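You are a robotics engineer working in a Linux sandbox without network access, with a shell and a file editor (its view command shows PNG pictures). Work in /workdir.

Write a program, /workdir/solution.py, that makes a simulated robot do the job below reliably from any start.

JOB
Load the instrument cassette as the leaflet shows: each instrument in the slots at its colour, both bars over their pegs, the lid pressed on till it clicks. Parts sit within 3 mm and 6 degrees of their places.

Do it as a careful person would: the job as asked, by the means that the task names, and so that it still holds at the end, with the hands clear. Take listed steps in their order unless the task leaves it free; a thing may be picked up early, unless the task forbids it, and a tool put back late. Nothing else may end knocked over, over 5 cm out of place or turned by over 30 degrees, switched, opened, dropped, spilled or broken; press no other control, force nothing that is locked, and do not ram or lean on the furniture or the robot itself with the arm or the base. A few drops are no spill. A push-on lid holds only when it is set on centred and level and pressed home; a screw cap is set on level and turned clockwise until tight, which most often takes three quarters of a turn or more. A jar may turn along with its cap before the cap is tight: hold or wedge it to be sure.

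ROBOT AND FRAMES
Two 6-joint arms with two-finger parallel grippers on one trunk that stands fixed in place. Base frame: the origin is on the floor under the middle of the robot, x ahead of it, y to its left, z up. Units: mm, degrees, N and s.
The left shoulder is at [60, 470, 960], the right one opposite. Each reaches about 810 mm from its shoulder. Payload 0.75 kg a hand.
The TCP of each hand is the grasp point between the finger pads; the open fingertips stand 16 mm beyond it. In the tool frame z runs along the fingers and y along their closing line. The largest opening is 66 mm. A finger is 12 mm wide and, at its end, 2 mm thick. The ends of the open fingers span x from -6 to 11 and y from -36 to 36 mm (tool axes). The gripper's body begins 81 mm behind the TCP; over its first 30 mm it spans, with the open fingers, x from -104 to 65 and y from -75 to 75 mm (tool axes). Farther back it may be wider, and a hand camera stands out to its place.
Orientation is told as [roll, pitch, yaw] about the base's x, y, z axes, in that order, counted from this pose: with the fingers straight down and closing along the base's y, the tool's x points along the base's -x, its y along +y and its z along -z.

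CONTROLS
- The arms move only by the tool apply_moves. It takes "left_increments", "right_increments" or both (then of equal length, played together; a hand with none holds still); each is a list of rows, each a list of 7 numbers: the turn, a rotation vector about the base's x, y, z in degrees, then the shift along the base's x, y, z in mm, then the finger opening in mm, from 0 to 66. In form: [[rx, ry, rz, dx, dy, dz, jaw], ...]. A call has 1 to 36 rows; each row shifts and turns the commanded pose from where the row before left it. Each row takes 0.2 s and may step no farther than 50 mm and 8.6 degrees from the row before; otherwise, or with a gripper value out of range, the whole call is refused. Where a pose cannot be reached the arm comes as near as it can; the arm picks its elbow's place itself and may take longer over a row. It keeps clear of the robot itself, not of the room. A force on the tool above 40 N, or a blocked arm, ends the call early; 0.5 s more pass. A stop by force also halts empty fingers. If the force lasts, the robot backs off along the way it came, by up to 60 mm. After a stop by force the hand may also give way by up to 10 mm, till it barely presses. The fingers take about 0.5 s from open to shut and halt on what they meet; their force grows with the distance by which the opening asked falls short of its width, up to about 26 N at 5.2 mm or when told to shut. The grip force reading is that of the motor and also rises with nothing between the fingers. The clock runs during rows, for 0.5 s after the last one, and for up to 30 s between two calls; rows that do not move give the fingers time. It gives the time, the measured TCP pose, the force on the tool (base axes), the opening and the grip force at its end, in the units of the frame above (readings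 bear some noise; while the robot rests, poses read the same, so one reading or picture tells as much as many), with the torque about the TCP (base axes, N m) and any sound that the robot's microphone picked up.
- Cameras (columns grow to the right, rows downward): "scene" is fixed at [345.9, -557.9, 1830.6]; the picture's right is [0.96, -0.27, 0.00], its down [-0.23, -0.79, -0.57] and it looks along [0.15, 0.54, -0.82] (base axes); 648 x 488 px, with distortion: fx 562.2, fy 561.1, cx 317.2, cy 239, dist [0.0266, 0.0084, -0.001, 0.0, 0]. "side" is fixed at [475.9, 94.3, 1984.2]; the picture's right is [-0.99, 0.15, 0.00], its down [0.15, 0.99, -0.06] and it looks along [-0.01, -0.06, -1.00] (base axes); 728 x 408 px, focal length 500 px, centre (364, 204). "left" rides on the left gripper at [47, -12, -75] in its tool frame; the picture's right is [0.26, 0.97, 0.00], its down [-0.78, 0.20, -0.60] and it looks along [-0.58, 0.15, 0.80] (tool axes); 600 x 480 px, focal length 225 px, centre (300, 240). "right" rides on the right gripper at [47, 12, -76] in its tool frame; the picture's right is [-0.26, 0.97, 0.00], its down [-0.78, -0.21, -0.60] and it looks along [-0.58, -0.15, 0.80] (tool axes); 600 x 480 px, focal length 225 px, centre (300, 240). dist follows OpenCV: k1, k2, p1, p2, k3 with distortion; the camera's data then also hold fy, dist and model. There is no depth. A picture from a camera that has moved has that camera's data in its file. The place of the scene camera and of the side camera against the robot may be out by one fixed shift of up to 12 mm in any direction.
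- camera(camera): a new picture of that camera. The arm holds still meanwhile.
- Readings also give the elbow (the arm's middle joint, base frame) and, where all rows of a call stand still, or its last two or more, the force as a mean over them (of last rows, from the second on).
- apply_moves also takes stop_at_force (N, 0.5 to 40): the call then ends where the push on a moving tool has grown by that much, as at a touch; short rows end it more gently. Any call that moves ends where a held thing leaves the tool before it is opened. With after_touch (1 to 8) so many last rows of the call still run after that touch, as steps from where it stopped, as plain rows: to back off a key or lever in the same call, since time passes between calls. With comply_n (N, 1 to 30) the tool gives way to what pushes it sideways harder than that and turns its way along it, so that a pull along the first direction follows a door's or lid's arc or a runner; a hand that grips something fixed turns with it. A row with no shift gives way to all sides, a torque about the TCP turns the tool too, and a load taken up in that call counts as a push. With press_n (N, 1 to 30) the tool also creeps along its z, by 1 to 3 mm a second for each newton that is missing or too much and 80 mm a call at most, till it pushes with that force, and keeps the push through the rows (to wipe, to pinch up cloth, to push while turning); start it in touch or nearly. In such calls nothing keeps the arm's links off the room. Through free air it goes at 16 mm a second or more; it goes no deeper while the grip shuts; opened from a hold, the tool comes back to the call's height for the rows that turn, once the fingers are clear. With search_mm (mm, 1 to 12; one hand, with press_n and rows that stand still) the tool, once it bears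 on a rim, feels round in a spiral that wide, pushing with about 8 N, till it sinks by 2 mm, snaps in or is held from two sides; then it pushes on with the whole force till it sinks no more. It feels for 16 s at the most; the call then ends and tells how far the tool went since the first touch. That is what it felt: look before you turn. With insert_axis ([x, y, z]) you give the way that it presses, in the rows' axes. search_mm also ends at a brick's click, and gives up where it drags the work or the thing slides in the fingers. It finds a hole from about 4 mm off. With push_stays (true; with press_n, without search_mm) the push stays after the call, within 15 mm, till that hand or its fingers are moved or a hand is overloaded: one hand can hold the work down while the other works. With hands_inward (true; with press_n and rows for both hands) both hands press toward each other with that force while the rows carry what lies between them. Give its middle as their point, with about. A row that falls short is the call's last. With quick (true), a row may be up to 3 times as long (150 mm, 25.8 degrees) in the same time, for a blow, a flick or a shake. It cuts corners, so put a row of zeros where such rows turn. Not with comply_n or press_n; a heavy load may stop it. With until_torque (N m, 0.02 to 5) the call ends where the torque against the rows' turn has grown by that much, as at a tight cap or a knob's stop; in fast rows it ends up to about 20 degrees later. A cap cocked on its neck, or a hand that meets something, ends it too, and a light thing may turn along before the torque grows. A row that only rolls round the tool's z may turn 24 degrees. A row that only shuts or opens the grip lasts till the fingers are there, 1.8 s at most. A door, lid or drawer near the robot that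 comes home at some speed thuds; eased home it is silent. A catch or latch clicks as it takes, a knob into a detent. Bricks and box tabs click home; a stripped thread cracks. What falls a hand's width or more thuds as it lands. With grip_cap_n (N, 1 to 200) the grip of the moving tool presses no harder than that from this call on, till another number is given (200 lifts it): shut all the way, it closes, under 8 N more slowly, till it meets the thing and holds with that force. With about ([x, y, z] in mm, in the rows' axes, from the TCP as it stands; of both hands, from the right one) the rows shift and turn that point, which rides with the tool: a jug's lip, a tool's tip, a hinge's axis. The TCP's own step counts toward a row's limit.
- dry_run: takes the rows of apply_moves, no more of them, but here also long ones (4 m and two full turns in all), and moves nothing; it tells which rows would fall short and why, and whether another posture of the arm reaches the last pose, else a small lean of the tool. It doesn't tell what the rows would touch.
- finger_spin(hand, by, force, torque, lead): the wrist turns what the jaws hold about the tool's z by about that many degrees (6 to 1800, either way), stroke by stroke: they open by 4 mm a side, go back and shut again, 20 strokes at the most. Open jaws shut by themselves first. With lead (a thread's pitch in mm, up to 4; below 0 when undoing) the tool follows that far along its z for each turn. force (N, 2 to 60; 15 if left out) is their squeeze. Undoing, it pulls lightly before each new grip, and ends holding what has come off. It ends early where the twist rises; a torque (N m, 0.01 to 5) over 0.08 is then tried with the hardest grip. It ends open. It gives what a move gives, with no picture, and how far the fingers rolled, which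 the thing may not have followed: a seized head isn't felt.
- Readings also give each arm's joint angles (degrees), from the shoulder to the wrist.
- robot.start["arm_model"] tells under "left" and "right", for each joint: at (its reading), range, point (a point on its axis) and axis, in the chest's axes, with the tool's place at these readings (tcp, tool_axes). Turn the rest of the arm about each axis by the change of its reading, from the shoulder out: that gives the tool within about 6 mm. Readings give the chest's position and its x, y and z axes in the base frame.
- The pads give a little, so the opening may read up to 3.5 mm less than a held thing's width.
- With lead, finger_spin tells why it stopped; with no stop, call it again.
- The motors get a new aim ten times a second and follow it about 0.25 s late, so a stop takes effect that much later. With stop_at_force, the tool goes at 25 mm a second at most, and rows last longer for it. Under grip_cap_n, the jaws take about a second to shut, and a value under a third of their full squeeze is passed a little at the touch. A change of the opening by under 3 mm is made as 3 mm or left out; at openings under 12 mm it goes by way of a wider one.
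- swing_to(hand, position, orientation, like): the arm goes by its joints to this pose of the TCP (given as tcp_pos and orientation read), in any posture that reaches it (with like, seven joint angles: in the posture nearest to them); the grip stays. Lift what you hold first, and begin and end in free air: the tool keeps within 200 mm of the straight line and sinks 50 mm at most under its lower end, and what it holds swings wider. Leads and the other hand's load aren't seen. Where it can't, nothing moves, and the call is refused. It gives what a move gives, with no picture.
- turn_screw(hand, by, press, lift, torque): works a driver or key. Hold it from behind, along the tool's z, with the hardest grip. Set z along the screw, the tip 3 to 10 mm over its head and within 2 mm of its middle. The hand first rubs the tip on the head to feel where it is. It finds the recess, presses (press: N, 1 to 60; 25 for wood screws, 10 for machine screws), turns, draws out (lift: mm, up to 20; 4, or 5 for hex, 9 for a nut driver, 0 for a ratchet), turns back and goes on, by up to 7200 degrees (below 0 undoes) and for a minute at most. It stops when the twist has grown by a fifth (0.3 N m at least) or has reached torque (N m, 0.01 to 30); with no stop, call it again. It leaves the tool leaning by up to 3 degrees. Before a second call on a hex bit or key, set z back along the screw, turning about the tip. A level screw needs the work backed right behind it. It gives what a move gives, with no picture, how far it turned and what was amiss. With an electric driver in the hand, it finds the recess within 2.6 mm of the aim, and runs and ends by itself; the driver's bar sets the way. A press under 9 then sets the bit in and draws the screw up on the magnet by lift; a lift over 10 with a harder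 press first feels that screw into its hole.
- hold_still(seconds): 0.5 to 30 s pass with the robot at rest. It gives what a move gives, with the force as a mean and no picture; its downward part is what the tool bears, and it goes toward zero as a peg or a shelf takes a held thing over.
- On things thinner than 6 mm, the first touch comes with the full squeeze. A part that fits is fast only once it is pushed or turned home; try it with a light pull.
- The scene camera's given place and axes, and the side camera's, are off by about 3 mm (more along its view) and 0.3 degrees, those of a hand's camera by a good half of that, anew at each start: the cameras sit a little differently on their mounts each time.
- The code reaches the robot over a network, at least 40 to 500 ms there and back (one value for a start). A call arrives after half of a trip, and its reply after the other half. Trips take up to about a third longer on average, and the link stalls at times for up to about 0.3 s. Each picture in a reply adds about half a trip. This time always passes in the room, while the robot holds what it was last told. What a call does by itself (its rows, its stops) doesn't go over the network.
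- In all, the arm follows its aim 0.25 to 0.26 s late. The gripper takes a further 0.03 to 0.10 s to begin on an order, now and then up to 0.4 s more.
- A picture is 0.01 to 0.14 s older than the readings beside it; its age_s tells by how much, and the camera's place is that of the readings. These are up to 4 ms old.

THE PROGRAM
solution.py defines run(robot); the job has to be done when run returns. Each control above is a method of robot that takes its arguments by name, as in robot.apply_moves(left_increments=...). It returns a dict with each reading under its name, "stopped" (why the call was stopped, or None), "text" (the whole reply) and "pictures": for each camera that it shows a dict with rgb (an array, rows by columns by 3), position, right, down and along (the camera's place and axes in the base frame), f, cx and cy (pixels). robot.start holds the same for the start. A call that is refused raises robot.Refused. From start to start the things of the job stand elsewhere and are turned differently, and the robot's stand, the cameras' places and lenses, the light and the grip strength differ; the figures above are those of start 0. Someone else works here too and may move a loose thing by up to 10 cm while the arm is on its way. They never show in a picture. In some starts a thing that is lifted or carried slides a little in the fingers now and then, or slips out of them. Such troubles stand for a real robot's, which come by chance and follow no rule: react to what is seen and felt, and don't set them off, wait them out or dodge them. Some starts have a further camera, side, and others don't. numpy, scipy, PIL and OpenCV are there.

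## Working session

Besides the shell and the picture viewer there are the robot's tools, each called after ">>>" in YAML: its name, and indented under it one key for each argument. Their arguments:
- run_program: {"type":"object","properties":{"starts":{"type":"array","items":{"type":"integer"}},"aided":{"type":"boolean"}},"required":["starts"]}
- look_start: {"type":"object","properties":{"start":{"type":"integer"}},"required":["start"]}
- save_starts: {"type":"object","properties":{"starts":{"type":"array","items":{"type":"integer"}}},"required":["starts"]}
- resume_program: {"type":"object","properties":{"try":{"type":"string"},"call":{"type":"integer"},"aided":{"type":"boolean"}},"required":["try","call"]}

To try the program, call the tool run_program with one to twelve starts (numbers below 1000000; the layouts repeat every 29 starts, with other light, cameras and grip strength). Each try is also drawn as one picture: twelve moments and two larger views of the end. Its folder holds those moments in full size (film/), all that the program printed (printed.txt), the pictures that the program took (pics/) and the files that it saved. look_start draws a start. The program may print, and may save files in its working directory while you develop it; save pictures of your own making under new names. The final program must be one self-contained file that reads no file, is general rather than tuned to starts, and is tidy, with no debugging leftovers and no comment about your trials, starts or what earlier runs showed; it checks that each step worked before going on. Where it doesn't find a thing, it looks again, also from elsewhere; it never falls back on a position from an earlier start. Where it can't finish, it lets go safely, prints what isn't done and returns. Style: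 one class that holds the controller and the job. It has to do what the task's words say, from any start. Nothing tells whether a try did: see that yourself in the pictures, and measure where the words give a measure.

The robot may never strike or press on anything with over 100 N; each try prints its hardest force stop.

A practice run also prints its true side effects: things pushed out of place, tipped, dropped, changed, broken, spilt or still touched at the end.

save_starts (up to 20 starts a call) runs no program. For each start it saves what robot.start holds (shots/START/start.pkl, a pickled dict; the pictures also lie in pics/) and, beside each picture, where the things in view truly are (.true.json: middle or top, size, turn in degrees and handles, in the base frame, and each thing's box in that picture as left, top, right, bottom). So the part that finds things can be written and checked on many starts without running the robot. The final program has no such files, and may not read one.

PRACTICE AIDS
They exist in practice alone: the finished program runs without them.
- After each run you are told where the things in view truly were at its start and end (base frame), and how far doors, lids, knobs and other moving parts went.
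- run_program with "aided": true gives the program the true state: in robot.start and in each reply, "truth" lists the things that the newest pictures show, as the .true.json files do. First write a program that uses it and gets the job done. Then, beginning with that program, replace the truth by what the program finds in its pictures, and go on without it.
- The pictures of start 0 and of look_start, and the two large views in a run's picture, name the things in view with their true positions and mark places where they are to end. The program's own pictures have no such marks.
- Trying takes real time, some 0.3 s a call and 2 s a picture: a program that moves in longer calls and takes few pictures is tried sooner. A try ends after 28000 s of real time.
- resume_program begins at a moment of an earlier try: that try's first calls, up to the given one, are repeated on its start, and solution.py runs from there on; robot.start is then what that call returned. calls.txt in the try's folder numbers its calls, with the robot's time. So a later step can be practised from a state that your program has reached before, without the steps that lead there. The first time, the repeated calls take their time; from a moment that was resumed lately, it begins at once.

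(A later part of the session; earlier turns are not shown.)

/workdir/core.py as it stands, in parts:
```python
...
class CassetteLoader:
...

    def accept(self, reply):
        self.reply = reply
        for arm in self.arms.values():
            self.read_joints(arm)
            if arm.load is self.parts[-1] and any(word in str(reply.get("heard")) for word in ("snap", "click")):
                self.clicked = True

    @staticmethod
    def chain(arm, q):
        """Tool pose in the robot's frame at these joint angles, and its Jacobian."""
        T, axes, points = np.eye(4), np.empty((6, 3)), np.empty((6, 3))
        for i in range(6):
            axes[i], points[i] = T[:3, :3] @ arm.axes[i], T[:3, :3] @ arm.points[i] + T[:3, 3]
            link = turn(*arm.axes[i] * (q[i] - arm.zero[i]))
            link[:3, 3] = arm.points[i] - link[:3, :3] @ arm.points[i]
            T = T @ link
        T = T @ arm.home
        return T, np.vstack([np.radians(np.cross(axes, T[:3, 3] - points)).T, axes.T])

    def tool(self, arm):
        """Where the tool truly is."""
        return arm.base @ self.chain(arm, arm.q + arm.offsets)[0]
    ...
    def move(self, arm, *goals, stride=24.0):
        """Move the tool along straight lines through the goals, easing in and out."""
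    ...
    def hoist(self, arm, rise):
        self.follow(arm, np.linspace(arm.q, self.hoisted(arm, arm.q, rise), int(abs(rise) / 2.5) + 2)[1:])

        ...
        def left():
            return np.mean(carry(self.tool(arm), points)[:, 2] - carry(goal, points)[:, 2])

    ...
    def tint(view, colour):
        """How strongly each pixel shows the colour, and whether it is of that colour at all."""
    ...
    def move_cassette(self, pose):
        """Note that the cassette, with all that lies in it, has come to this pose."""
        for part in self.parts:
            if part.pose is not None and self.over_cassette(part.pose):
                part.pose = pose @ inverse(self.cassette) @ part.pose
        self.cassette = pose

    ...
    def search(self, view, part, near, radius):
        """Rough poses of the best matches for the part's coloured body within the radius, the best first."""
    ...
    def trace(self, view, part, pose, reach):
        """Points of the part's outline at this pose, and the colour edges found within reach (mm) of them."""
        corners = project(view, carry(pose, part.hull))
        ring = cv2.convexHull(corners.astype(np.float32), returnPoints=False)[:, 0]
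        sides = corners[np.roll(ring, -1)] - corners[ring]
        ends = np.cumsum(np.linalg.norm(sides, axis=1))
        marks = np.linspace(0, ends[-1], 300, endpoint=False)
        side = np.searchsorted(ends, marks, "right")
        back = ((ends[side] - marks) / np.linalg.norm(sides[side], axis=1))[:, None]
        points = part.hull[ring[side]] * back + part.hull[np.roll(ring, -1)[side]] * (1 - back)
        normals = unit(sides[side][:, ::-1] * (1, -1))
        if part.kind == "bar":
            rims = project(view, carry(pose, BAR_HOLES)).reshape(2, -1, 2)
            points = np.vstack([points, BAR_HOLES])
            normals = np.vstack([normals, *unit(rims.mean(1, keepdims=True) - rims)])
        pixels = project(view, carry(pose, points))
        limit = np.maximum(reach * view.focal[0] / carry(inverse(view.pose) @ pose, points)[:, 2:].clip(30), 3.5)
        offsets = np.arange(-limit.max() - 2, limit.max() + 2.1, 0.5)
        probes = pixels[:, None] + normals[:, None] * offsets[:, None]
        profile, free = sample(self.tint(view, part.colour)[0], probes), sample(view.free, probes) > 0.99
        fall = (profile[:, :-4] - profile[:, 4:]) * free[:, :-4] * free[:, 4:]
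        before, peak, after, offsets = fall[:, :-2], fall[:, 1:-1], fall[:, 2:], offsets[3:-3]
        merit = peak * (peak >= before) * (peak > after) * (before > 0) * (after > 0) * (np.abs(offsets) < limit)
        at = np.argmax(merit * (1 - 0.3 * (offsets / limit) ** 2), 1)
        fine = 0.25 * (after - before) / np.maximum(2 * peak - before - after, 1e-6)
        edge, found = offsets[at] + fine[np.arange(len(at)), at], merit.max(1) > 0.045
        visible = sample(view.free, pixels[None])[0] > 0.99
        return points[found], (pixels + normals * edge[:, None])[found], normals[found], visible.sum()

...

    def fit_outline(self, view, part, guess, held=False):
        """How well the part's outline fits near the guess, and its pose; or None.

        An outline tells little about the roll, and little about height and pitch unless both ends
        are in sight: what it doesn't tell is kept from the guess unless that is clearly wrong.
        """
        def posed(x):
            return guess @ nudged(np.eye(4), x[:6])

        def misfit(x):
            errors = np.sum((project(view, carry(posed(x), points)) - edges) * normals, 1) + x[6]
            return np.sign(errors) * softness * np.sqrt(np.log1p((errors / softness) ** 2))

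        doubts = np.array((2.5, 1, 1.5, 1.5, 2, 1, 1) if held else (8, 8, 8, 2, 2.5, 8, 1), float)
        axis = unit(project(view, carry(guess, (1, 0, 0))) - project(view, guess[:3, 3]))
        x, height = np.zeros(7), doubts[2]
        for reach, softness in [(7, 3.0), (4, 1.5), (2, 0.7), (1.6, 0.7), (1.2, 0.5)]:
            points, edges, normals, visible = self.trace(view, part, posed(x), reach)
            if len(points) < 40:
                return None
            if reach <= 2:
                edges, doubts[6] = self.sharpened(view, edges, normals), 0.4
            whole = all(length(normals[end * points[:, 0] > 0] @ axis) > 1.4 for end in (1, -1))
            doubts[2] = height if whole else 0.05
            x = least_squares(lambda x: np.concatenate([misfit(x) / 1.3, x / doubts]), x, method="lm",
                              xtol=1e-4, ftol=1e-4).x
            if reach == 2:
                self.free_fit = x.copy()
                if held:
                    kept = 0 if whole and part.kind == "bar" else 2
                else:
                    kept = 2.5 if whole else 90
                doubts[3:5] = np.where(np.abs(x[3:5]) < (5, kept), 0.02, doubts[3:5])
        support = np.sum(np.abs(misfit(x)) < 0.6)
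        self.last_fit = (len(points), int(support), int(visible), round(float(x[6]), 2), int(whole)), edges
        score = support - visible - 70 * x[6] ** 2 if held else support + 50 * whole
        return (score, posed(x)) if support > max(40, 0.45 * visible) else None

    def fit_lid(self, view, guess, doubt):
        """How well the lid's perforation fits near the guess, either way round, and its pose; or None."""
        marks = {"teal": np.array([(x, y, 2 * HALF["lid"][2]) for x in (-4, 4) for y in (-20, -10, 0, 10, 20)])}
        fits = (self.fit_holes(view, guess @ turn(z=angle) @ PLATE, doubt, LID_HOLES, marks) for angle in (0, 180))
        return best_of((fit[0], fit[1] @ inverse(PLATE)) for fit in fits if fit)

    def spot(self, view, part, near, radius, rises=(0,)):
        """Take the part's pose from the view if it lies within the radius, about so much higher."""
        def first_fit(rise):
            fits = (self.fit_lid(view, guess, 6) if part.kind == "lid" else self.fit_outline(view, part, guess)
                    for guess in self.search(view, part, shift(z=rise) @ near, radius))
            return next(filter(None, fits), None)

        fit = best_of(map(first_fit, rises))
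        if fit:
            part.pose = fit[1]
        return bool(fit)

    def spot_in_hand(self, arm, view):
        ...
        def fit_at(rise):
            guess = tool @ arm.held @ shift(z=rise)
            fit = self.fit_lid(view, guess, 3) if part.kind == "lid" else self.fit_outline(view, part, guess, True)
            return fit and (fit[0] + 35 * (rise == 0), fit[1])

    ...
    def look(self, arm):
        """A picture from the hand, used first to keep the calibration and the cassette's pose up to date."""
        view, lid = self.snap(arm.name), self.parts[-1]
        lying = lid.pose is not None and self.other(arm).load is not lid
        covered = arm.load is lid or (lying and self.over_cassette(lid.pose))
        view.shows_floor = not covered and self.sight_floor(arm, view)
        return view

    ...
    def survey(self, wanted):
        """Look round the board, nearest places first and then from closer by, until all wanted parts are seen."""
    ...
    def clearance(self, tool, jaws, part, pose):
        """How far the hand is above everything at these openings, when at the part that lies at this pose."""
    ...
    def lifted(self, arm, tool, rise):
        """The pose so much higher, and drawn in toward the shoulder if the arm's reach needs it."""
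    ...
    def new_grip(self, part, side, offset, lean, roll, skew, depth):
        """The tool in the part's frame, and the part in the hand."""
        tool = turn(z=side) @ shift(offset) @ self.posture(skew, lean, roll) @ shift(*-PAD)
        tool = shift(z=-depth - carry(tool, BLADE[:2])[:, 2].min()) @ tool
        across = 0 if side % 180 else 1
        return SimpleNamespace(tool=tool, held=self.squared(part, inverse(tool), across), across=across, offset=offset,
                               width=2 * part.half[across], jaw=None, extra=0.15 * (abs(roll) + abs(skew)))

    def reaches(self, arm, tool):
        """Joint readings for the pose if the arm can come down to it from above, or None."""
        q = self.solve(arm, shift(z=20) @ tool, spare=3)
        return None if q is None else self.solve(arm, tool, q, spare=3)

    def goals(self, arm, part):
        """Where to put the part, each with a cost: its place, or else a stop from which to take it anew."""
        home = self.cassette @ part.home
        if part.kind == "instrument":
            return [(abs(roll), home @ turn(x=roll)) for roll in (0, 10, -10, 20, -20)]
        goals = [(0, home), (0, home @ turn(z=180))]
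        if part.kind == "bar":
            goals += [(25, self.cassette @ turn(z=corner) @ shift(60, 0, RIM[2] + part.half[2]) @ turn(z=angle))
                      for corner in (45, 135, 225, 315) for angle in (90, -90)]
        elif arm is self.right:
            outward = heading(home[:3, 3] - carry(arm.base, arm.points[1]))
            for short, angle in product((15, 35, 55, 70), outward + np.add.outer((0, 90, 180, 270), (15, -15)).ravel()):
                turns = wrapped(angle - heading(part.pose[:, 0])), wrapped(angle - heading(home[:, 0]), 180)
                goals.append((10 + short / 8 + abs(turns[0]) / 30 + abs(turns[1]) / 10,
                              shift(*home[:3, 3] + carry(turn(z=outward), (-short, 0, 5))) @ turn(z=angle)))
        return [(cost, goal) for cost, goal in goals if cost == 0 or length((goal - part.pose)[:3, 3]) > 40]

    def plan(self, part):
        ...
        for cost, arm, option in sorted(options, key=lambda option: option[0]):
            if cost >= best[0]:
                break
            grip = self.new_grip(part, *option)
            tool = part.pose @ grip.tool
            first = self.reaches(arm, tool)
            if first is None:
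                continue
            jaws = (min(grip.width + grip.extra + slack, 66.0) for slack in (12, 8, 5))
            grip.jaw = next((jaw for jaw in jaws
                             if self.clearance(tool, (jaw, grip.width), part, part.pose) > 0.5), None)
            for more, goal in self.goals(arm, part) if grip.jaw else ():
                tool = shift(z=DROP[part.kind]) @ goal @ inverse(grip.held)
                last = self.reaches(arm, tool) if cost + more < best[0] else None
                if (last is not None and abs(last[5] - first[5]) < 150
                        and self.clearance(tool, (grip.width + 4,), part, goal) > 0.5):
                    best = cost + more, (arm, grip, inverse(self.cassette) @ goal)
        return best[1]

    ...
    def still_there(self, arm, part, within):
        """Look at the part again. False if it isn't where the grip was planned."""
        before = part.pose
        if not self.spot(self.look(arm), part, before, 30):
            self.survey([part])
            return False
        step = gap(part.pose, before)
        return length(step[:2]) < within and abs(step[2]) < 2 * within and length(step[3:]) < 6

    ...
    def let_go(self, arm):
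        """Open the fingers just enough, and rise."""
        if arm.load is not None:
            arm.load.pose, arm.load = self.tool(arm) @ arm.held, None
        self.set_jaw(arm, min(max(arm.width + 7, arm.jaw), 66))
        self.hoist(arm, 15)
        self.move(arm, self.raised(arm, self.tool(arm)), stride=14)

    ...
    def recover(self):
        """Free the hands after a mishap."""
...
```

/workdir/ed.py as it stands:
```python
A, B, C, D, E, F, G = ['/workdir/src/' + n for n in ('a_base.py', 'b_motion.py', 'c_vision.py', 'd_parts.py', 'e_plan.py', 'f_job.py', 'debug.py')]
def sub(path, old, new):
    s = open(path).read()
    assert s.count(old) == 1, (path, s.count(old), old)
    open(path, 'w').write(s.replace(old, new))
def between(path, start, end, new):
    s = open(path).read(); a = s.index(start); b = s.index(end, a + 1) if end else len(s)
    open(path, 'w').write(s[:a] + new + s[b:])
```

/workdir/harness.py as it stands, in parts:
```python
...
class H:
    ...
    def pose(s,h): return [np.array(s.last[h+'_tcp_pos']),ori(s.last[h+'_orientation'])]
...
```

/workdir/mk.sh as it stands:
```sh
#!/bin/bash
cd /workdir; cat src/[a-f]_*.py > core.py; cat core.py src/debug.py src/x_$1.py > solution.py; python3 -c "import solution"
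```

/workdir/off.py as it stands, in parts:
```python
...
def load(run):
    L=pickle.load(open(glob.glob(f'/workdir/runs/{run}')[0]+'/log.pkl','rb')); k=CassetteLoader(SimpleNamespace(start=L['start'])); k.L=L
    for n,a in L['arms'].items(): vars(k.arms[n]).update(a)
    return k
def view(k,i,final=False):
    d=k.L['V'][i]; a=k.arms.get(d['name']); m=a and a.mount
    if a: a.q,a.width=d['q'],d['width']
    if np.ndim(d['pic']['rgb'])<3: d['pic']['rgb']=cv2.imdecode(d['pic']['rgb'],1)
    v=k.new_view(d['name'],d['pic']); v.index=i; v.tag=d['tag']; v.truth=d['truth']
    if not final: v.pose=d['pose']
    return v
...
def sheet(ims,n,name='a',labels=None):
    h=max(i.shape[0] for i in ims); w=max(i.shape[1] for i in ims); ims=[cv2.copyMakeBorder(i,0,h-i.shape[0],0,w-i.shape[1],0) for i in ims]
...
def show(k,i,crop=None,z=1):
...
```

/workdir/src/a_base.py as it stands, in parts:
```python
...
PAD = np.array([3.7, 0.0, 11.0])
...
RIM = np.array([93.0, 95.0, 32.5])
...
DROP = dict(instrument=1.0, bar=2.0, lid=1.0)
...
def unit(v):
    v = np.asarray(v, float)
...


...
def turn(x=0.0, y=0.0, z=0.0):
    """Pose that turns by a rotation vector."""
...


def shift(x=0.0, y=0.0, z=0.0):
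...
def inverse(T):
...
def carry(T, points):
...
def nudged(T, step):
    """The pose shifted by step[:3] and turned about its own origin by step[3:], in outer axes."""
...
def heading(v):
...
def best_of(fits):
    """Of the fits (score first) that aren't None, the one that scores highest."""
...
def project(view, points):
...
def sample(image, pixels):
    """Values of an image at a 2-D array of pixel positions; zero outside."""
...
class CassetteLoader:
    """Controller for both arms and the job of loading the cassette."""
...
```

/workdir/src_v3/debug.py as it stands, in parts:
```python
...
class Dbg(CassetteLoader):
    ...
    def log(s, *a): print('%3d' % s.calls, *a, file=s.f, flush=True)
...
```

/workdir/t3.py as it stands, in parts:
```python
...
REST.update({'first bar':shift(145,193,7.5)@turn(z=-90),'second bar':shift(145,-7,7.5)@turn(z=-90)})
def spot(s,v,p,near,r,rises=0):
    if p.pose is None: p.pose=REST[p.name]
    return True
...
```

```bash
cd /workdir && python3 - <<'E'
from ed import *
sub(F,'''            jaws = (min(grip.width + grip.extra + slack, 66.0) for slack in (12, 8, 5))
            grip.jaw = next((jaw for jaw in jaws
                             if self.clearance(tool, (jaw, grip.width), part, part.pose) > 0.5), None)
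            for more, goal in self.goals(arm, part) if grip.jaw else ():
                tool = shift(z=DROP[part.kind]) @ goal @ inverse(grip.held)
                last = self.reaches(arm, tool) if cost + more < best[0] else None
                if (last is not None and abs(last[5] - first[5]) < 150
                        and self.clearance(tool, (grip.width + 4,), part, goal) > 0.5):
                    best = cost + more, (arm, grip, inverse(self.cassette) @ goal)
''','''            for slack, risk in [(12, 0), (8.5, 5), (5.5, 22)]:
                grip.jaw = min(grip.width + grip.extra + slack, 66.0)
                if self.clearance(tool, (grip.jaw, grip.width), part, part.pose) > 0.5:
                    break
            else:
                continue
            for detour, goal in self.goals(arm, part):
                tool = shift(z=DROP[part.kind]) @ goal @ inverse(grip.held)
                last = self.reaches(arm, tool) if cost + risk + detour < best[0] else None
                if (last is not None and abs(last[5] - first[5]) < 150
                        and self.clearance(tool, (grip.width + 4,), part, goal) > 0.5):
                    best = cost + risk + detour, (arm, grip, inverse(self.cassette) @ goal)
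''')
sub(F,'''        across = 0 if side % 180 else 1
''','''        across = 0 if side % 180 else 1
        if self.tipped(part):
            tool, across = turn(x=-90) @ tool, 2
''')
sub(F,'''    @staticmethod
    def squared(''','''    @staticmethod
    def tipped(part):
        """Whether the part is a bar that lies on its side."""
        return part.kind == "bar" and part.pose[2, 1] > 0.85

    @staticmethod
    def squared(''')
sub(F,'''        if part.kind == "bar":
            held = held @ shift(z=part.half[1] * np.sin(np.radians(abs(square @ held[:3, 0]))))
''','''        if part.kind == "bar" and across == 1:
            held = held @ shift(z=part.half[1] * np.sin(np.radians(abs(square @ held[:3, 0]))))
''')
sub(F,'''        """Where to put the part, each with a cost: its place, or else a stop from which to take it anew."""
''','''        """Where to put the part, each with a cost: its place, or else a stop from which to take it anew.

        A bar stops across a corner of the rim; if it lies on its side, leaning so that it settles flat.
        """
''')
sub(F,'''            goals += [(25, self.cassette @ turn(z=corner) @ shift(60, 0, RIM[2] + part.half[2]) @ turn(z=angle))
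                      for corner in (45, 135, 225, 315) for angle in (90, -90)]
''','''            stops = [self.cassette @ turn(z=corner) @ shift(60, 0, RIM[2] + part.half[2]) @ turn(z=angle)
                     for corner in (45, 135, 225, 315) for angle in (90, -90)]
            if self.tipped(part):
                goals, stops = [], [stop @ shift(z=2) @ turn(x=roll) for stop in stops for roll in (38, 142)]
            goals += [(25, stop) for stop in stops]
''')
sub(F,'''        if not self.spot(self.look(arm), part, before, 30):
            self.survey([part])
            return False
''','''        if not self.spot(self.look(arm), part, before, 30, rolls=(0, 90) if part.kind == "bar" else (0,)):
            self.survey([part])
            return False
''')
sub(F,'''        self.hoist(arm, 15)
        self.move(arm, self.raised''','''        if abs(self.tool(arm)[2, 1]) > 0.4:
            self.move(arm, self.lifted(arm, self.tool(arm) @ shift(z=-20), 0), stride=8)
        self.hoist(arm, 15)
        self.move(arm, self.raised''')
sub(F,'''"""Open the fingers just enough, and rise."""''','''"""Open the fingers just enough, draw them back if one lies under the load, and rise."""''')
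between(D,'    def spot(self, view','        if fit:\n            part.pose','''    def spot(self, view, part, near, radius, rises=(0,), rolls=(0,)):
        """Take the part's pose from the view if it lies within the radius, about so much higher and so rolled."""
        def first_fit(rise, roll):
            guesses = (guess @ turn(x=roll) for guess in self.search(view, part, shift(z=rise) @ near, radius))
            fits = (self.fit_lid(view, guess, 6) if part.kind == "lid" else self.fit_outline(view, part, guess)
                    for guess in guesses)
            return next(filter(None, fits), None)

        fit = best_of(first_fit(rise, roll) for rise in rises for roll in rolls)
''')
sub(D,'''        if part.kind == "bar":
            rims =''','''        if part.kind == "bar" and pose[2, 2] > 0.85:
            rims =''')
sub(D,'''else support + 50 * whole
''','''else support + 50 * whole - 30 * x[6] ** 2
''')
sub(G,'''radius, rises=(0,)):
        s.last_fit = s.last_holes = None; ok = super().spot(view, part, near, radius, rises)''','''radius, rises=(0,), rolls=(0,)):
        s.last_fit = s.last_holes = None; ok = super().spot(view, part, near, radius, rises, rolls[::-1])''')
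E
sed -i 's/def spot(s,v,p,near,r,rises=0)/def spot(s,v,p,near,r,rises=0,rolls=0)/' t3.py
./mk.sh job
cat > u21.py <<'E'
from off import *
import os
D=[]
for run in sorted(sum((glob.glob('runs/'+g) for g in sys.argv[1:]),[])):
    k=load(run[5:]); V=k.L['V']
    for i,d in enumerate(V):
        if len(d['fits'])==1 and 'bar' in d['fits'][0][0] and not d['load'] and d['width']<60 and d['parts'][d['fits'][0][0]] is not None:
            for p in k.parts: p.pose=d['parts'][p.name]
            p=[p for p in k.parts if p.name==d['fits'][0][0]][0]; v=view(k,i)
            g=next(k.search(v,p,p.pose,30),None)
            if g is None: print(run,i,'no guess'); continue
            f=[k.fit_outline(v,p,g@turn(x=r)) for r in (0,90)]; s=[x[0] if x else -99 for x in f]; D.append(s[0]-s[1])
            if s[0]-s[1]<60: print(run[5:],i,np.round(s),f[1] and f[1][1][:3,3],k.last_fit[0],k.free_fit[3:5])
print(len(D),np.percentile(D,[10,20,50,90]))
E
python3 u21.py '033*' '031*' '030*'
```

```text
030_start198 53 [159. 166.] [145.37  -6.73  10.05] (228, 188, 243, 0.86, 0) [-2.46 -0.4 ]
031_start220 51 [203. 155.] [144.73  -6.94   7.95] (214, 210, 244, 1.35, 0) [-3.52 -0.26]
033_start203 54 [243. 252.] [156.37 -14.56  24.52] (294, 207, 300, -0.41, 1) [0.35 1.27]
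033_start203 55 [235. 348.] [154.31 -10.97   8.31] (300, 300, 300, 0.24, 1) [ 0.02 -0.25]
033_start203 56 [-99. 349.] [154.45 -11.37   9.91] (300, 300, 300, 0.15, 1) [ 0.09 -0.02]
033_start203 60 [219. 254.] [154.49  -4.03  -0.56] (268, 205, 300, 0.22, 1) [-0.17  1.34]
033_start203 61 [135. 350.] [154.76 -12.18  10.84] (300, 300, 300, 0.09, 1) [0.06 0.02]
033_start203 62 [158. 349.] [154.32 -11.83   9.59] (300, 300, 300, 0.16, 1) [ 0.1  -0.08]
033_start203 63 [196. 350.] [154.48 -10.95   9.25] (300, 300, 300, 0.02, 1) [-0.42 -0.12]
033_start203 64 [242. 335.] [153.93 -10.08   5.67] (300, 287, 300, 0.29, 1) [-0.23 -0.49]
033_start203 65 [-99. 350.] [154.43 -11.21   8.9 ] (300, 300, 300, 0.12, 1) [-0.01 -0.12]
033_start203 67 [129. 350.] [154.9  -12.36  11.04] (300, 300, 300, 0.11, 1) [ 0.05 -0.11]
033_start203 68 [ 52. 349.] [154.76 -11.97  10.75] (300, 299, 300, 0.08, 1) [-0.16  0.04]
161 [106.77 140.88 184.8  484.  ]
```

```bash
cd /workdir && cat > u22.py <<'E'
from off import *
ims=[]
for a in sys.argv[1:]:
    run,i=a.split(':'); i=int(i); k=load(run); d=k.L['V'][i]; v=view(k,i)
    n,T=[f for f in d['fits'] if 'bar' in f[0] and f[1] is not None][-1]
    c=project(v,carry(T,(25,0,0))); ax=unit(project(v,carry(T,(26,0,0)))-c); nn=ax[::-1]*(1,-1)
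    w=int(16*225/carry(inverse(v.pose),T[:3,3])[2]); px=(c+nn*np.linspace(-w,w,25)[:,None])[None]
    print(a,(100*sample(k.tint(v,'teal')[0],px)[0]).astype(int)); print('    ',sample(v.rgb,px)[0,:,1].astype(int))
    o=np.clip(c.astype(int)-75,0,None); ims.append(show(k,i,(*o,*(o+150)),3))
sheet(ims,4)
E
python3 u22.py 030_start198:53 031_start220:51 030_start176:48 031_start208:12
```

```text
030_start198:53 [ 7  8  8  9  9 10 17 27 29 30 30 30 30 30 29 30 29 28 21  6  6  7  8  9  8]
     [ 58  56  54  52  45  45  83 102 151 153 153 154 157 156 158 155 154 155  80  67  69  70  73  80  80]
031_start220:51 [ 7  7  6  6  7 10 20 26 29 29 29 29 29 28 29 28 29 27 18  8  8  9  8  8  9]
     [ 46  43  42  38  34  31  60 135 142 143 142 142 142 142 143 143 142 145  77  73  75  76  78  81  81]
030_start176:48 [ 0  0  0  0  0  2 16 23 25 26 26 26 26 26 26 26 26 21  9  0  0  0  0  0  0]
     [ 64  58  56  54  74  61  57 143 176 173 171 173 174 175 177 176 175 176 163 157 181 186 190 185 138]
031_start208:12 [ 9  9 11 16 19 24 26 24 25 26 25 26 26 26 26 26 26 22 19 13  8  6  5  5  5]
     [ 29  28  24  32  69  63  79 133 134 133 138 137 137 135 135 134 136 139 114  64  70  71  70  74  77]
```

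View /workdir/v/a.png

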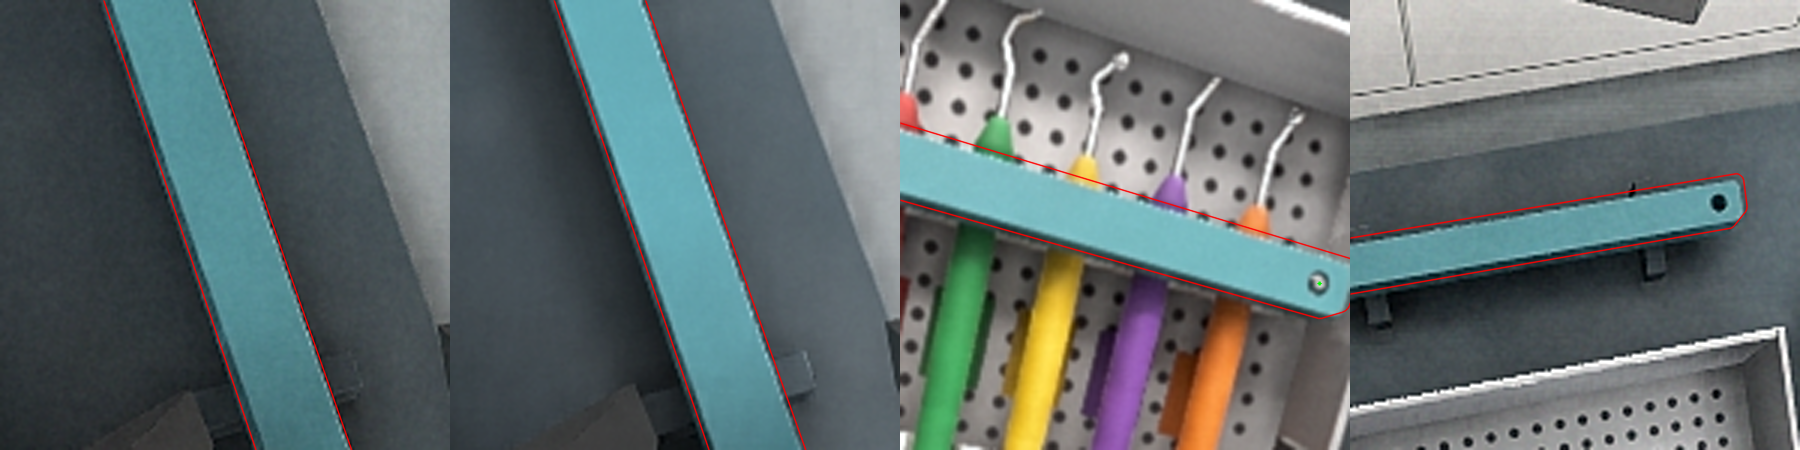

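```bash
cd /workdir && cat > u23.py <<'E'
from off import *
import os,collections
orig=CassetteLoader.sharpened
def norm(c0):
    def f(view,edges,normals):
        v=SimpleNamespace(rgb=(100*view.rgb/(view.rgb.max(2,keepdims=True)+c0)).astype(np.float32))
        return orig(v,edges,normals)
    return f
def chroma(c0):
    def f(view,edges,normals):
        x=100*view.rgb/(view.rgb.max(2,keepdims=True)+c0)
        return orig(SimpleNamespace(rgb=(x-x.mean(2,keepdims=True)).astype(np.float32)),edges,normals)
    return f
variants=dict(orig=orig,none=lambda v,e,n:e,n30=norm(30),c60=chroma(60),c150=chroma(150))
R=collections.defaultdict(list)
for run in sorted(sum((glob.glob('runs/'+g) for g in sys.argv[1:]),[])):
    if run[-3:] in ('203','193'): continue
    k=load(run[5:]); V=k.L['V']
    for i,d in enumerate(V):
        for n,T in d['fits']:
            if 'bar' not in n or T is None: continue
            p=[p for p in k.parts if p.name==n][0]; v=view(k,i); P=(inverse(d['cassette'])@T)[:3,3]
            if d['load']: cls,ref='held',None
            elif abs(abs(P[0])-34)<3: cls,ref='in',np.array([34*np.sign(P[0]),0,23.5])
            elif abs(P[0]-145)<3 and n[0]=='s': cls,ref='pick' if d['width']<60 else 'far',np.array([145,-7,7.5])
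            else: continue
            for name,f in variants.items():
                k.sharpened=f; r=k.fit_outline(v,p,T if ref is None else d['cassette']@shift(*ref)@turn(z=-90),ref is None)
                if r is None: R[cls,name,'fail'].append([0]); continue
                if ref is None: H=inverse(d['tools'][d['name']])@r[1]; e=[carry(inverse(H),PAD)[1],np.degrees(H[1,0]),np.degrees(H[1,2])]
                else: e=(inverse(d['cassette'])@r[1])[:3,3]-ref
                R[cls,name,'ok'].append([*e,k.last_fit[0][3],k.last_fit[0][1]/k.last_fit[0][2]])
for key in sorted(R): r=np.array(R[key]); print(key,len(r),r.mean(0),r.std(0),np.abs(r).max(0))
E
timeout 570 python3 u23.py '033*' '031*' '030*'
```

```text
('far', 'c150', 'ok') 34 [0.2  0.25 0.99 0.03 0.83] [0.27 0.28 1.23 0.32 0.04] [0.78 0.86 3.41 0.59 0.93]
('far', 'c60', 'ok') 34 [0.14 0.34 1.32 0.21 0.81] [0.32 0.36 1.22 0.31 0.05] [1.01 1.18 4.1  0.77 0.89]
('far', 'n30', 'ok') 34 [0.21 0.22 0.9  0.34 0.85] [0.2  0.2  0.8  0.2  0.04] [0.79 0.57 2.36 0.79 0.96]
('far', 'none', 'ok') 34 [0.13 0.37 1.56 0.3  0.8 ] [0.4  0.42 1.62 0.4  0.05] [1.24 1.34 4.84 0.9  0.9 ]
('far', 'orig', 'ok') 34 [ 0.4   0.34  0.77 -0.46  0.82] [0.28 0.63 1.84 0.74 0.06] [0.99 1.77 5.1  1.91 0.97]
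('held', 'c150', 'ok') 162 [-0.02 -0.19  0.    0.18  0.83] [0.45 0.46 0.05 0.24 0.06] [1.56 1.93 0.18 0.78 0.97]
('held', 'c60', 'ok') 162 [-0.03 -0.22  0.    0.22  0.78] [0.46 0.47 0.05 0.26 0.07] [1.53 1.99 0.18 0.84 0.95]
('held', 'n30', 'ok') 162 [-0.01 -0.2   0.    0.25  0.82] [0.46 0.47 0.05 0.25 0.08] [1.57 1.93 0.18 0.88 0.96]
('held', 'none', 'ok') 162 [-0.02 -0.17  0.    0.21  0.66] [0.46 0.48 0.05 0.3  0.06] [1.57 1.95 0.18 0.85 0.84]
('held', 'orig', 'ok') 162 [-0.01 -0.16 -0.    0.02  0.9 ] [0.44 0.44 0.05 0.2  0.06] [1.56 1.82 0.16 0.69 0.97]
('in', 'c150', 'ok') 138 [ 0.03 -0.11 -0.23 -0.07  0.86] [0.45 0.53 1.09 0.33 0.04] [2.23 2.79 9.55 1.19 0.98]
('in', 'c60', 'ok') 138 [-0.03 -0.16 -0.04 -0.02  0.85] [0.45 0.53 1.13 0.35 0.04] [2.31 2.6  9.74 1.14 0.96]
('in', 'n30', 'ok') 138 [-0.06 -0.11  0.16  0.01  0.85] [0.44 0.62 1.54 0.33 0.04] [2.31 2.91 9.59 1.2  0.98]
('in', 'none', 'ok') 138 [-0.04 -0.2   0.25 -0.11  0.72] [0.48 0.63 1.29 0.44 0.04] [ 2.3   4.14 10.09  1.18  0.8 ]
('in', 'orig', 'ok') 138 [ 0.21  0.08 -0.44 -0.2   0.84] [0.45 0.58 1.56 0.27 0.06] [2.16 2.92 9.41 1.81 0.99]
('pick', 'c150', 'ok') 66 [ 0.22 -0.02 -0.3   0.57  0.91] [0.3  0.23 0.5  0.33 0.05] [1.45 0.58 1.44 1.27 0.99]
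('pick', 'c60', 'ok') 66 [ 0.21  0.02 -0.39  0.89  0.87] [0.31 0.24 0.53 0.38 0.06] [1.45 0.6  1.65 1.62 0.96]
('pick', 'n30', 'ok') 66 [ 0.22 -0.03 -0.12  0.68  0.94] [0.29 0.2  0.47 0.29 0.04] [1.46 0.56 1.32 1.36 1.  ]
('pick', 'none', 'ok') 66 [ 0.23  0.   -0.32  1.    0.87] [0.32 0.25 0.55 0.41 0.07] [1.48 0.59 1.65 1.71 0.97]
('pick', 'orig', 'ok') 66 [ 0.31 -0.1  -0.08  0.    0.97] [0.3  0.23 0.48 0.3  0.04] [1.54 0.83 1.38 1.16 1.  ]
```

```bash
cd /workdir && cat > u24.py <<'E'
from off import *
k=load('033_start203'); V=k.L['V']
for i in (54,55,60,64):
    d=V[i]
    for p in k.parts: p.pose=d['parts'][p.name]
    p=k.parts[7]; v=view(k,i); g=next(k.search(v,p,p.pose,30)); print(i,'guess',g[:3,3],heading(g[:,0]))
    tr=CassetteLoader.trace
    def t(view,part,pose,reach):
        r=tr(k,view,part,pose,reach); e=np.sum((project(view,carry(pose,r[0]))-r[1])*r[2],1); print('   ',reach,pose[:3,3],round(heading(pose[:,0]),1),len(r[0]),np.percentile(e,[2,25,50,75,98])); return r
    k.trace=t; k.fit_outline(v,p,g@turn(x=90))
E
python3 u24.py
```

```text
54 guess [155.   -16.1    7.37] -82.58945462918949
    7 [155.   -16.1    7.37] -82.6 299 [-9.63 -3.23 -1.55 -0.3   1.64]
    4 [154.87 -12.41  11.72] -81.5 300 [-1.77 -1.19 -1.02 -0.85 -0.1 ]
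    2 [154.82 -12.39  11.52] -81.4 300 [-1.76 -1.16 -1.04 -0.87 -0.26]
    1.6 [154.66 -11.97  10.71] -81.3 300 [-1.95 -1.45 -1.29 -1.04 -0.41]
    1.2 [156.1  -14.36  24.31] -82.6 294 [-1.88 -0.83 -0.41  0.12  2.65]
55 guess [154.32 -12.39   9.51] -81.12219641459667
    7 [154.32 -12.39   9.51] -81.1 300 [-2.65 -2.03 -1.38 -0.89 -0.28]
    4 [154.72 -12.46  11.36] -81.4 300 [-1.64 -1.22 -1.06 -0.87 -0.3 ]
    2 [154.72 -12.48  11.45] -81.4 300 [-1.58 -1.22 -1.06 -0.85 -0.25]
    1.6 [154.62 -12.12  10.98] -81.4 300 [-1.97 -1.54 -1.37 -1.15 -0.52]
    1.2 [154.3  -10.98   8.3 ] -81.1 300 [-2.31 -1.79 -1.5  -1.29 -0.16]
60 guess [154.96 -10.26   7.01] -82.59014609183696
    7 [154.96 -10.26   7.01] -82.6 298 [-6.85 -3.08 -1.37  0.09  2.4 ]
    4 [154.75 -12.06  10.48] -81.3 300 [-1.6  -1.22 -0.97 -0.83 -0.28]
    2 [154.84 -12.54  11.5 ] -81.2 300 [-1.68 -1.23 -1.07 -0.91 -0.34]
    1.6 [154.82 -11.95  10.6 ] -81.2 300 [-1.9  -1.47 -1.31 -1.11 -0.45]
    1.2 [154.32  -3.9   -0.81] -82.6 268 [-3.02 -1.94 -1.61 -1.09  0.92]
64 guess [154.08 -12.8    7.71] -80.89349033192512
    7 [154.08 -12.8    7.71] -80.9 300 [-3.64 -2.29 -1.42 -0.73  0.14]
    4 [154.7  -12.49  11.56] -81.4 300 [-1.71 -1.21 -1.07 -0.9  -0.37]
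    2 [154.71 -12.49  11.86] -81.4 300 [-1.63 -1.14 -1.02 -0.86 -0.34]
    1.6 [154.55 -11.99  10.88] -81.4 300 [-1.98 -1.47 -1.31 -1.13 -0.41]
    1.2 [153.93 -10.06   5.6 ] -80.9 300 [-2.59 -1.81 -1.56 -1.22  0.34]
```

```bash
cd /workdir && python3 - <<'E'
from ed import *
sub(D,'''                doubts[3:5] = np.where(np.abs(x[3:5]) < (5, kept), 0.02, doubts[3:5])
''','''                slight = 3 + np.flatnonzero(np.abs(x[3:5]) < (5, kept))
                x[slight], doubts[slight] = 0, 0.02
''')
sub(D,'''[(7, 3.0), (4, 1.5), (2, 0.7), (1.6, 0.7), (1.2, 0.5)]''','''[(7, 3.0), (4, 1.5), (2, 0.7), (3, 1.5), (1.6, 0.7), (1.2, 0.5)]''')
E
./mk.sh job; sed -i 's/^variants=.*/variants=dict(orig=orig,c150=chroma(150))/' u23.py
(timeout 570 python3 u23.py '033*' '031*' '030*' > /tmp/o1 & (python3 u21.py '033*' '031*' '030*'; python3 u18.py '029*' '030*' '031*' | tail -6) > /tmp/o2; wait); cat /tmp/o1 /tmp/o2
```

```text
('far', 'c150', 'ok') 34 [0.19 0.25 1.01 0.03 0.83] [0.27 0.28 1.23 0.32 0.05] [0.8  0.89 3.49 0.59 0.94]
('far', 'orig', 'ok') 34 [ 0.4   0.34  0.77 -0.46  0.82] [0.28 0.63 1.83 0.74 0.06] [0.98 1.74 5.12 1.91 0.97]
('held', 'c150', 'ok') 162 [-0.02 -0.19  0.    0.18  0.83] [0.45 0.46 0.05 0.24 0.06] [1.56 1.93 0.18 0.78 0.97]
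('held', 'orig', 'ok') 162 [-0.01 -0.16 -0.    0.03  0.9 ] [0.44 0.44 0.05 0.2  0.06] [1.56 1.83 0.16 0.7  0.98]
('in', 'c150', 'ok') 138 [ 0.03 -0.09 -0.2  -0.08  0.86] [0.44 0.51 1.16 0.32 0.04] [2.22 2.79 9.55 1.19 0.98]
('in', 'orig', 'ok') 138 [ 0.21  0.08 -0.43 -0.2   0.84] [0.45 0.59 1.58 0.27 0.06] [2.16 2.92 9.41 1.8  0.99]
('pick', 'c150', 'ok') 66 [ 0.22 -0.02 -0.3   0.57  0.92] [0.3  0.23 0.5  0.33 0.05] [1.45 0.58 1.44 1.27 0.99]
('pick', 'orig', 'ok') 66 [ 0.31 -0.1  -0.08  0.    0.97] [0.3  0.23 0.48 0.3  0.05] [1.54 0.84 1.37 1.15 1.  ]
030_start198 53 [160. 166.] [145.37  -6.73  10.04] (230, 189, 243, 0.87, 0) [-2.46 -0.4 ]
031_start220 51 [205. 151.] [144.73  -6.95   7.96] (210, 205, 244, 1.34, 0) [-3.52 -0.26]
033_start203 54 [171. 252.] [156.37 -14.56  24.5 ] (293, 207, 300, -0.41, 1) [0.35 1.27]
033_start203 55 [296. 348.] [154.31 -10.97   8.3 ] (300, 300, 300, 0.24, 1) [ 0.02 -0.25]
033_start203 56 [240. 349.] [154.45 -11.37   9.91] (300, 300, 300, 0.15, 1) [ 0.09 -0.02]
033_start203 60 [287. 252.] [154.5   -4.02  -0.52] (264, 203, 300, 0.2, 1) [-0.17  1.34]
033_start203 61 [135. 350.] [154.76 -12.19  10.85] (300, 300, 300, 0.09, 1) [0.06 0.02]
033_start203 62 [158. 349.] [154.32 -11.84   9.61] (300, 300, 300, 0.16, 1) [ 0.1  -0.08]
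033_start203 63 [222. 350.] [154.48 -10.95   9.25] (300, 300, 300, 0.02, 1) [-0.42 -0.12]
033_start203 64 [165. 333.] [153.93 -10.08   5.67] (300, 285, 300, 0.29, 1) [-0.23 -0.49]
033_start203 65 [221. 350.] [154.43 -11.21   8.9 ] (300, 300, 300, 0.12, 1) [-0.01 -0.12]
033_start203 67 [128. 350.] [154.9  -12.35  11.03] (300, 300, 300, 0.11, 1) [ 0.05 -0.11]
033_start203 68 [ 54. 349.] [154.76 -11.97  10.75] (300, 299, 300, 0.08, 1) [-0.16  0.04]
161 [115.9  141.44 183.01 483.4 ]
green 52 [ 0.44  0.02 -1.2  -0.03] [0.85 0.26 1.11 0.1 ] -0.18 0.16
red 52 [ 0.24  0.16 -0.86  0.02] [0.58 0.24 1.38 0.16] -0.19 0.49
blue 52 [-0.18  0.16 -0.23 -0.12] [0.73 0.27 0.86 0.06] -0.32 0.0
orange 52 [-0.1  -0.44 -1.14 -0.02] [0.8  0.46 1.07 0.14] -0.25 0.32
purple 52 [ 0.51 -0.31 -1.14 -0.02] [0.76 0.38 0.84 0.11] -0.22 0.22
yellow 52 [ 0.31 -0.3  -1.93  0.08] [0.73 0.36 1.4  0.17] -0.22 0.44
```

```bash
cd /workdir && python3 - <<'E'
from ed import *
sub(D,'''                slight = 3 + np.flatnonzero(np.abs(x[3:5]) < (5, kept))
                x[slight], doubts[slight] = 0, 0.02
''','''                doubts[3:5] = np.where(np.abs(x[3:5]) < (5, kept), 0.02, doubts[3:5])
''')
sub(D,'''[(7, 3.0), (4, 1.5), (2, 0.7), (3, 1.5), (1.6, 0.7), (1.2, 0.5)]''','''[(7, 3.0), (4, 1.5), (2, 0.7), (1.6, 0.7), (1.2, 0.5)]''')
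sub(D,'''guess, held=False):''','''guess, roll=0, held=False):''')
sub(D,'''"""How well the part's outline fits near the guess, and its pose; or None.''','''"""How well the part's outline fits near the guess, rolled about its length, and its pose; or None.''')
sub(D,'''            return guess @ nudged(np.eye(4), x[:6])
''','''            return guess @ nudged(np.eye(4), x[:6]) @ turn(x=roll)
''')
sub(D,'''            fit = self.fit_lid(view, guess, 3) if part.kind == "lid" else self.fit_outline(view, part, guess, True)
''','''            fit = self.fit_lid(view, guess, 3) if part.kind == "lid" else self.fit_outline(view, part, guess, held=True)
''')
between(D,'    def spot(self, view','        if fit:\n            part.pose','''    def spot(self, view, part, near, radius, rises=(0,), rolls=(0,)):
        """Take the part's pose from the view if it lies within the radius, about so much higher and so rolled."""
        def first_fit(rise, roll):
            fits = (self.fit_lid(view, guess, 6) if part.kind == "lid" else self.fit_outline(view, part, guess, roll)
                    for guess in self.search(view, part, shift(z=rise) @ near, radius))
            return next(((score - 40 * (roll != 0), pose) for score, pose in filter(None, fits)), None)

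        fit = best_of(first_fit(rise, roll) for rise in rises for roll in rolls)
''')
E
./mk.sh job; python3 u21.py '033_start203' '031_start220' '030_start198'
cat > src/x_tip.py <<'E'
RESUME = ('033_start203', 271)
def catch_up(k, call):
    k.calls = call - 1; k.accept(k.robot._r.start)
    for m in pickle.load(open('/workdir/runs/%s/log.pkl' % RESUME[0], 'rb'))['M']:
        if RESUME[1] <= m[0] < call: a = k.arms[m[1]]; a.side, a.aim, a.bias = m[9], m[10], m[5]
def body(k):
    catch_up(k, 293); k.left.jaw = 16.0
    k.prepare = lambda: (k.recover(), k.survey([k.parts[7]]))
    k.run()
E
./mk.sh tip
```

```text
030_start198 53 [159. 166.] [145.37  -6.73  10.05] (228, 188, 243, 0.86, 0) [-2.46 -0.4 ]
031_start220 51 [203. 155.] [144.73  -6.94   7.95] (214, 210, 244, 1.35, 0) [-3.52 -0.26]
033_start203 54 [243. 252.] [156.37 -14.56  24.52] (294, 207, 300, -0.41, 1) [0.35 1.27]
033_start203 55 [235. 348.] [154.31 -10.97   8.31] (300, 300, 300, 0.24, 1) [ 0.02 -0.25]
033_start203 56 [-99. 349.] [154.45 -11.37   9.91] (300, 300, 300, 0.15, 1) [ 0.09 -0.02]
033_start203 60 [219. 254.] [154.49  -4.03  -0.56] (268, 205, 300, 0.22, 1) [-0.17  1.34]
033_start203 61 [135. 350.] [154.76 -12.18  10.84] (300, 300, 300, 0.09, 1) [0.06 0.02]
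033_start203 62 [158. 349.] [154.32 -11.83   9.59] (300, 300, 300, 0.16, 1) [ 0.1  -0.08]
033_start203 63 [196. 350.] [154.48 -10.95   9.25] (300, 300, 300, 0.02, 1) [-0.42 -0.12]
033_start203 64 [242. 335.] [153.93 -10.08   5.67] (300, 287, 300, 0.29, 1) [-0.23 -0.49]
033_start203 65 [-99. 350.] [154.43 -11.21   8.9 ] (300, 300, 300, 0.12, 1) [-0.01 -0.12]
033_start203 67 [129. 350.] [154.9  -12.36  11.04] (300, 300, 300, 0.11, 1) [ 0.05 -0.11]
033_start203 68 [ 52. 349.] [154.76 -11.97  10.75] (300, 299, 300, 0.08, 1) [-0.16  0.04]
23 [-281.57 -205.46   -6.51  248.24]
```

>>> resume_program:
  try: "033_start203"
  call: 293

```text
start 203: the program ran to its end; ended at 1384 s after 373 calls; force stops 0; side effects: none; picture: runs/034_start203/film.png
truly, at the start (base frame, mm): blue mirror middle [486.0, 236.0, 925.0], turned -86.0 degrees; red explorer middle [465.0, 327.0, 925.0], turned -86.0 degrees; green scaler middle [475.0, 173.0, 925.0], turned -86.0 degrees; yellow excavator middle [467.0, 297.0, 925.0], turned -86.0 degrees; purple plugger middle [473.0, 204.0, 925.0], turned -86.0 degrees; orange burnisher middle [469.0, 266.0, 925.0], turned -86.0 degrees; retaining bar middle [616.0, 249.0, 921.0], turned -86.0 degrees; retaining bar middle [629.0, 49.0, 921.0], turned -86.0 degrees; cassette lid middle [471.0, -205.0, 920.0], turned -83.0 degrees; instrument cassette middle [484.0, 46.0, 927.0], turned -86.0 degrees; instrument board middle [524.0, 37.0, 914.0], turned -86.0 degrees
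truly, at the end (base frame, mm): blue mirror middle [493.0, 109.0, 926.0], turned -86.0 degrees; red explorer middle [480.0, 83.0, 926.0], turned -86.0 degrees; green scaler middle [482.0, 58.0, 926.0], turned -86.0 degrees; yellow excavator middle [485.0, 33.0, 926.0], turned -86.0 degrees; purple plugger middle [486.0, 8.0, 926.0], turned -86.0 degrees; orange burnisher middle [489.0, -17.0, 926.0], turned -86.0 degrees; retaining bar middle [517.0, 48.0, 936.0], turned -86.0 degrees; retaining bar middle [449.0, 43.0, 936.0], turned -86.0 degrees; cassette lid middle [483.0, 45.0, 953.0], turned -86.0 degrees; rumpled scrub top middle [709.0, 532.0, 944.0], its own corners (two of the hem, then the upper outer ends) [[724.0, 439.0, 903.0], [690.0, 541.0, 902.0], [843.0, 460.0, 912.0], [654.0, 459.0, 901.0]], the middle of its top edge [734.0, 645.0, 905.0], 12% lying open
ok blu 0.7 -0.2 c304 p6
ok blu 1.0 1.1 c347 p7
second bar: it isn't in the hand as it should be
second bar: there is no way to grip it
second bar: there is no way to grip it
second bar: there is no way to grip it
second bar: there is no way to grip it
ok sec 0.2 -1.4 c381 p21
ok lid 0.2 -0.3 c574 p10
The cassette is loaded and closed.
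```

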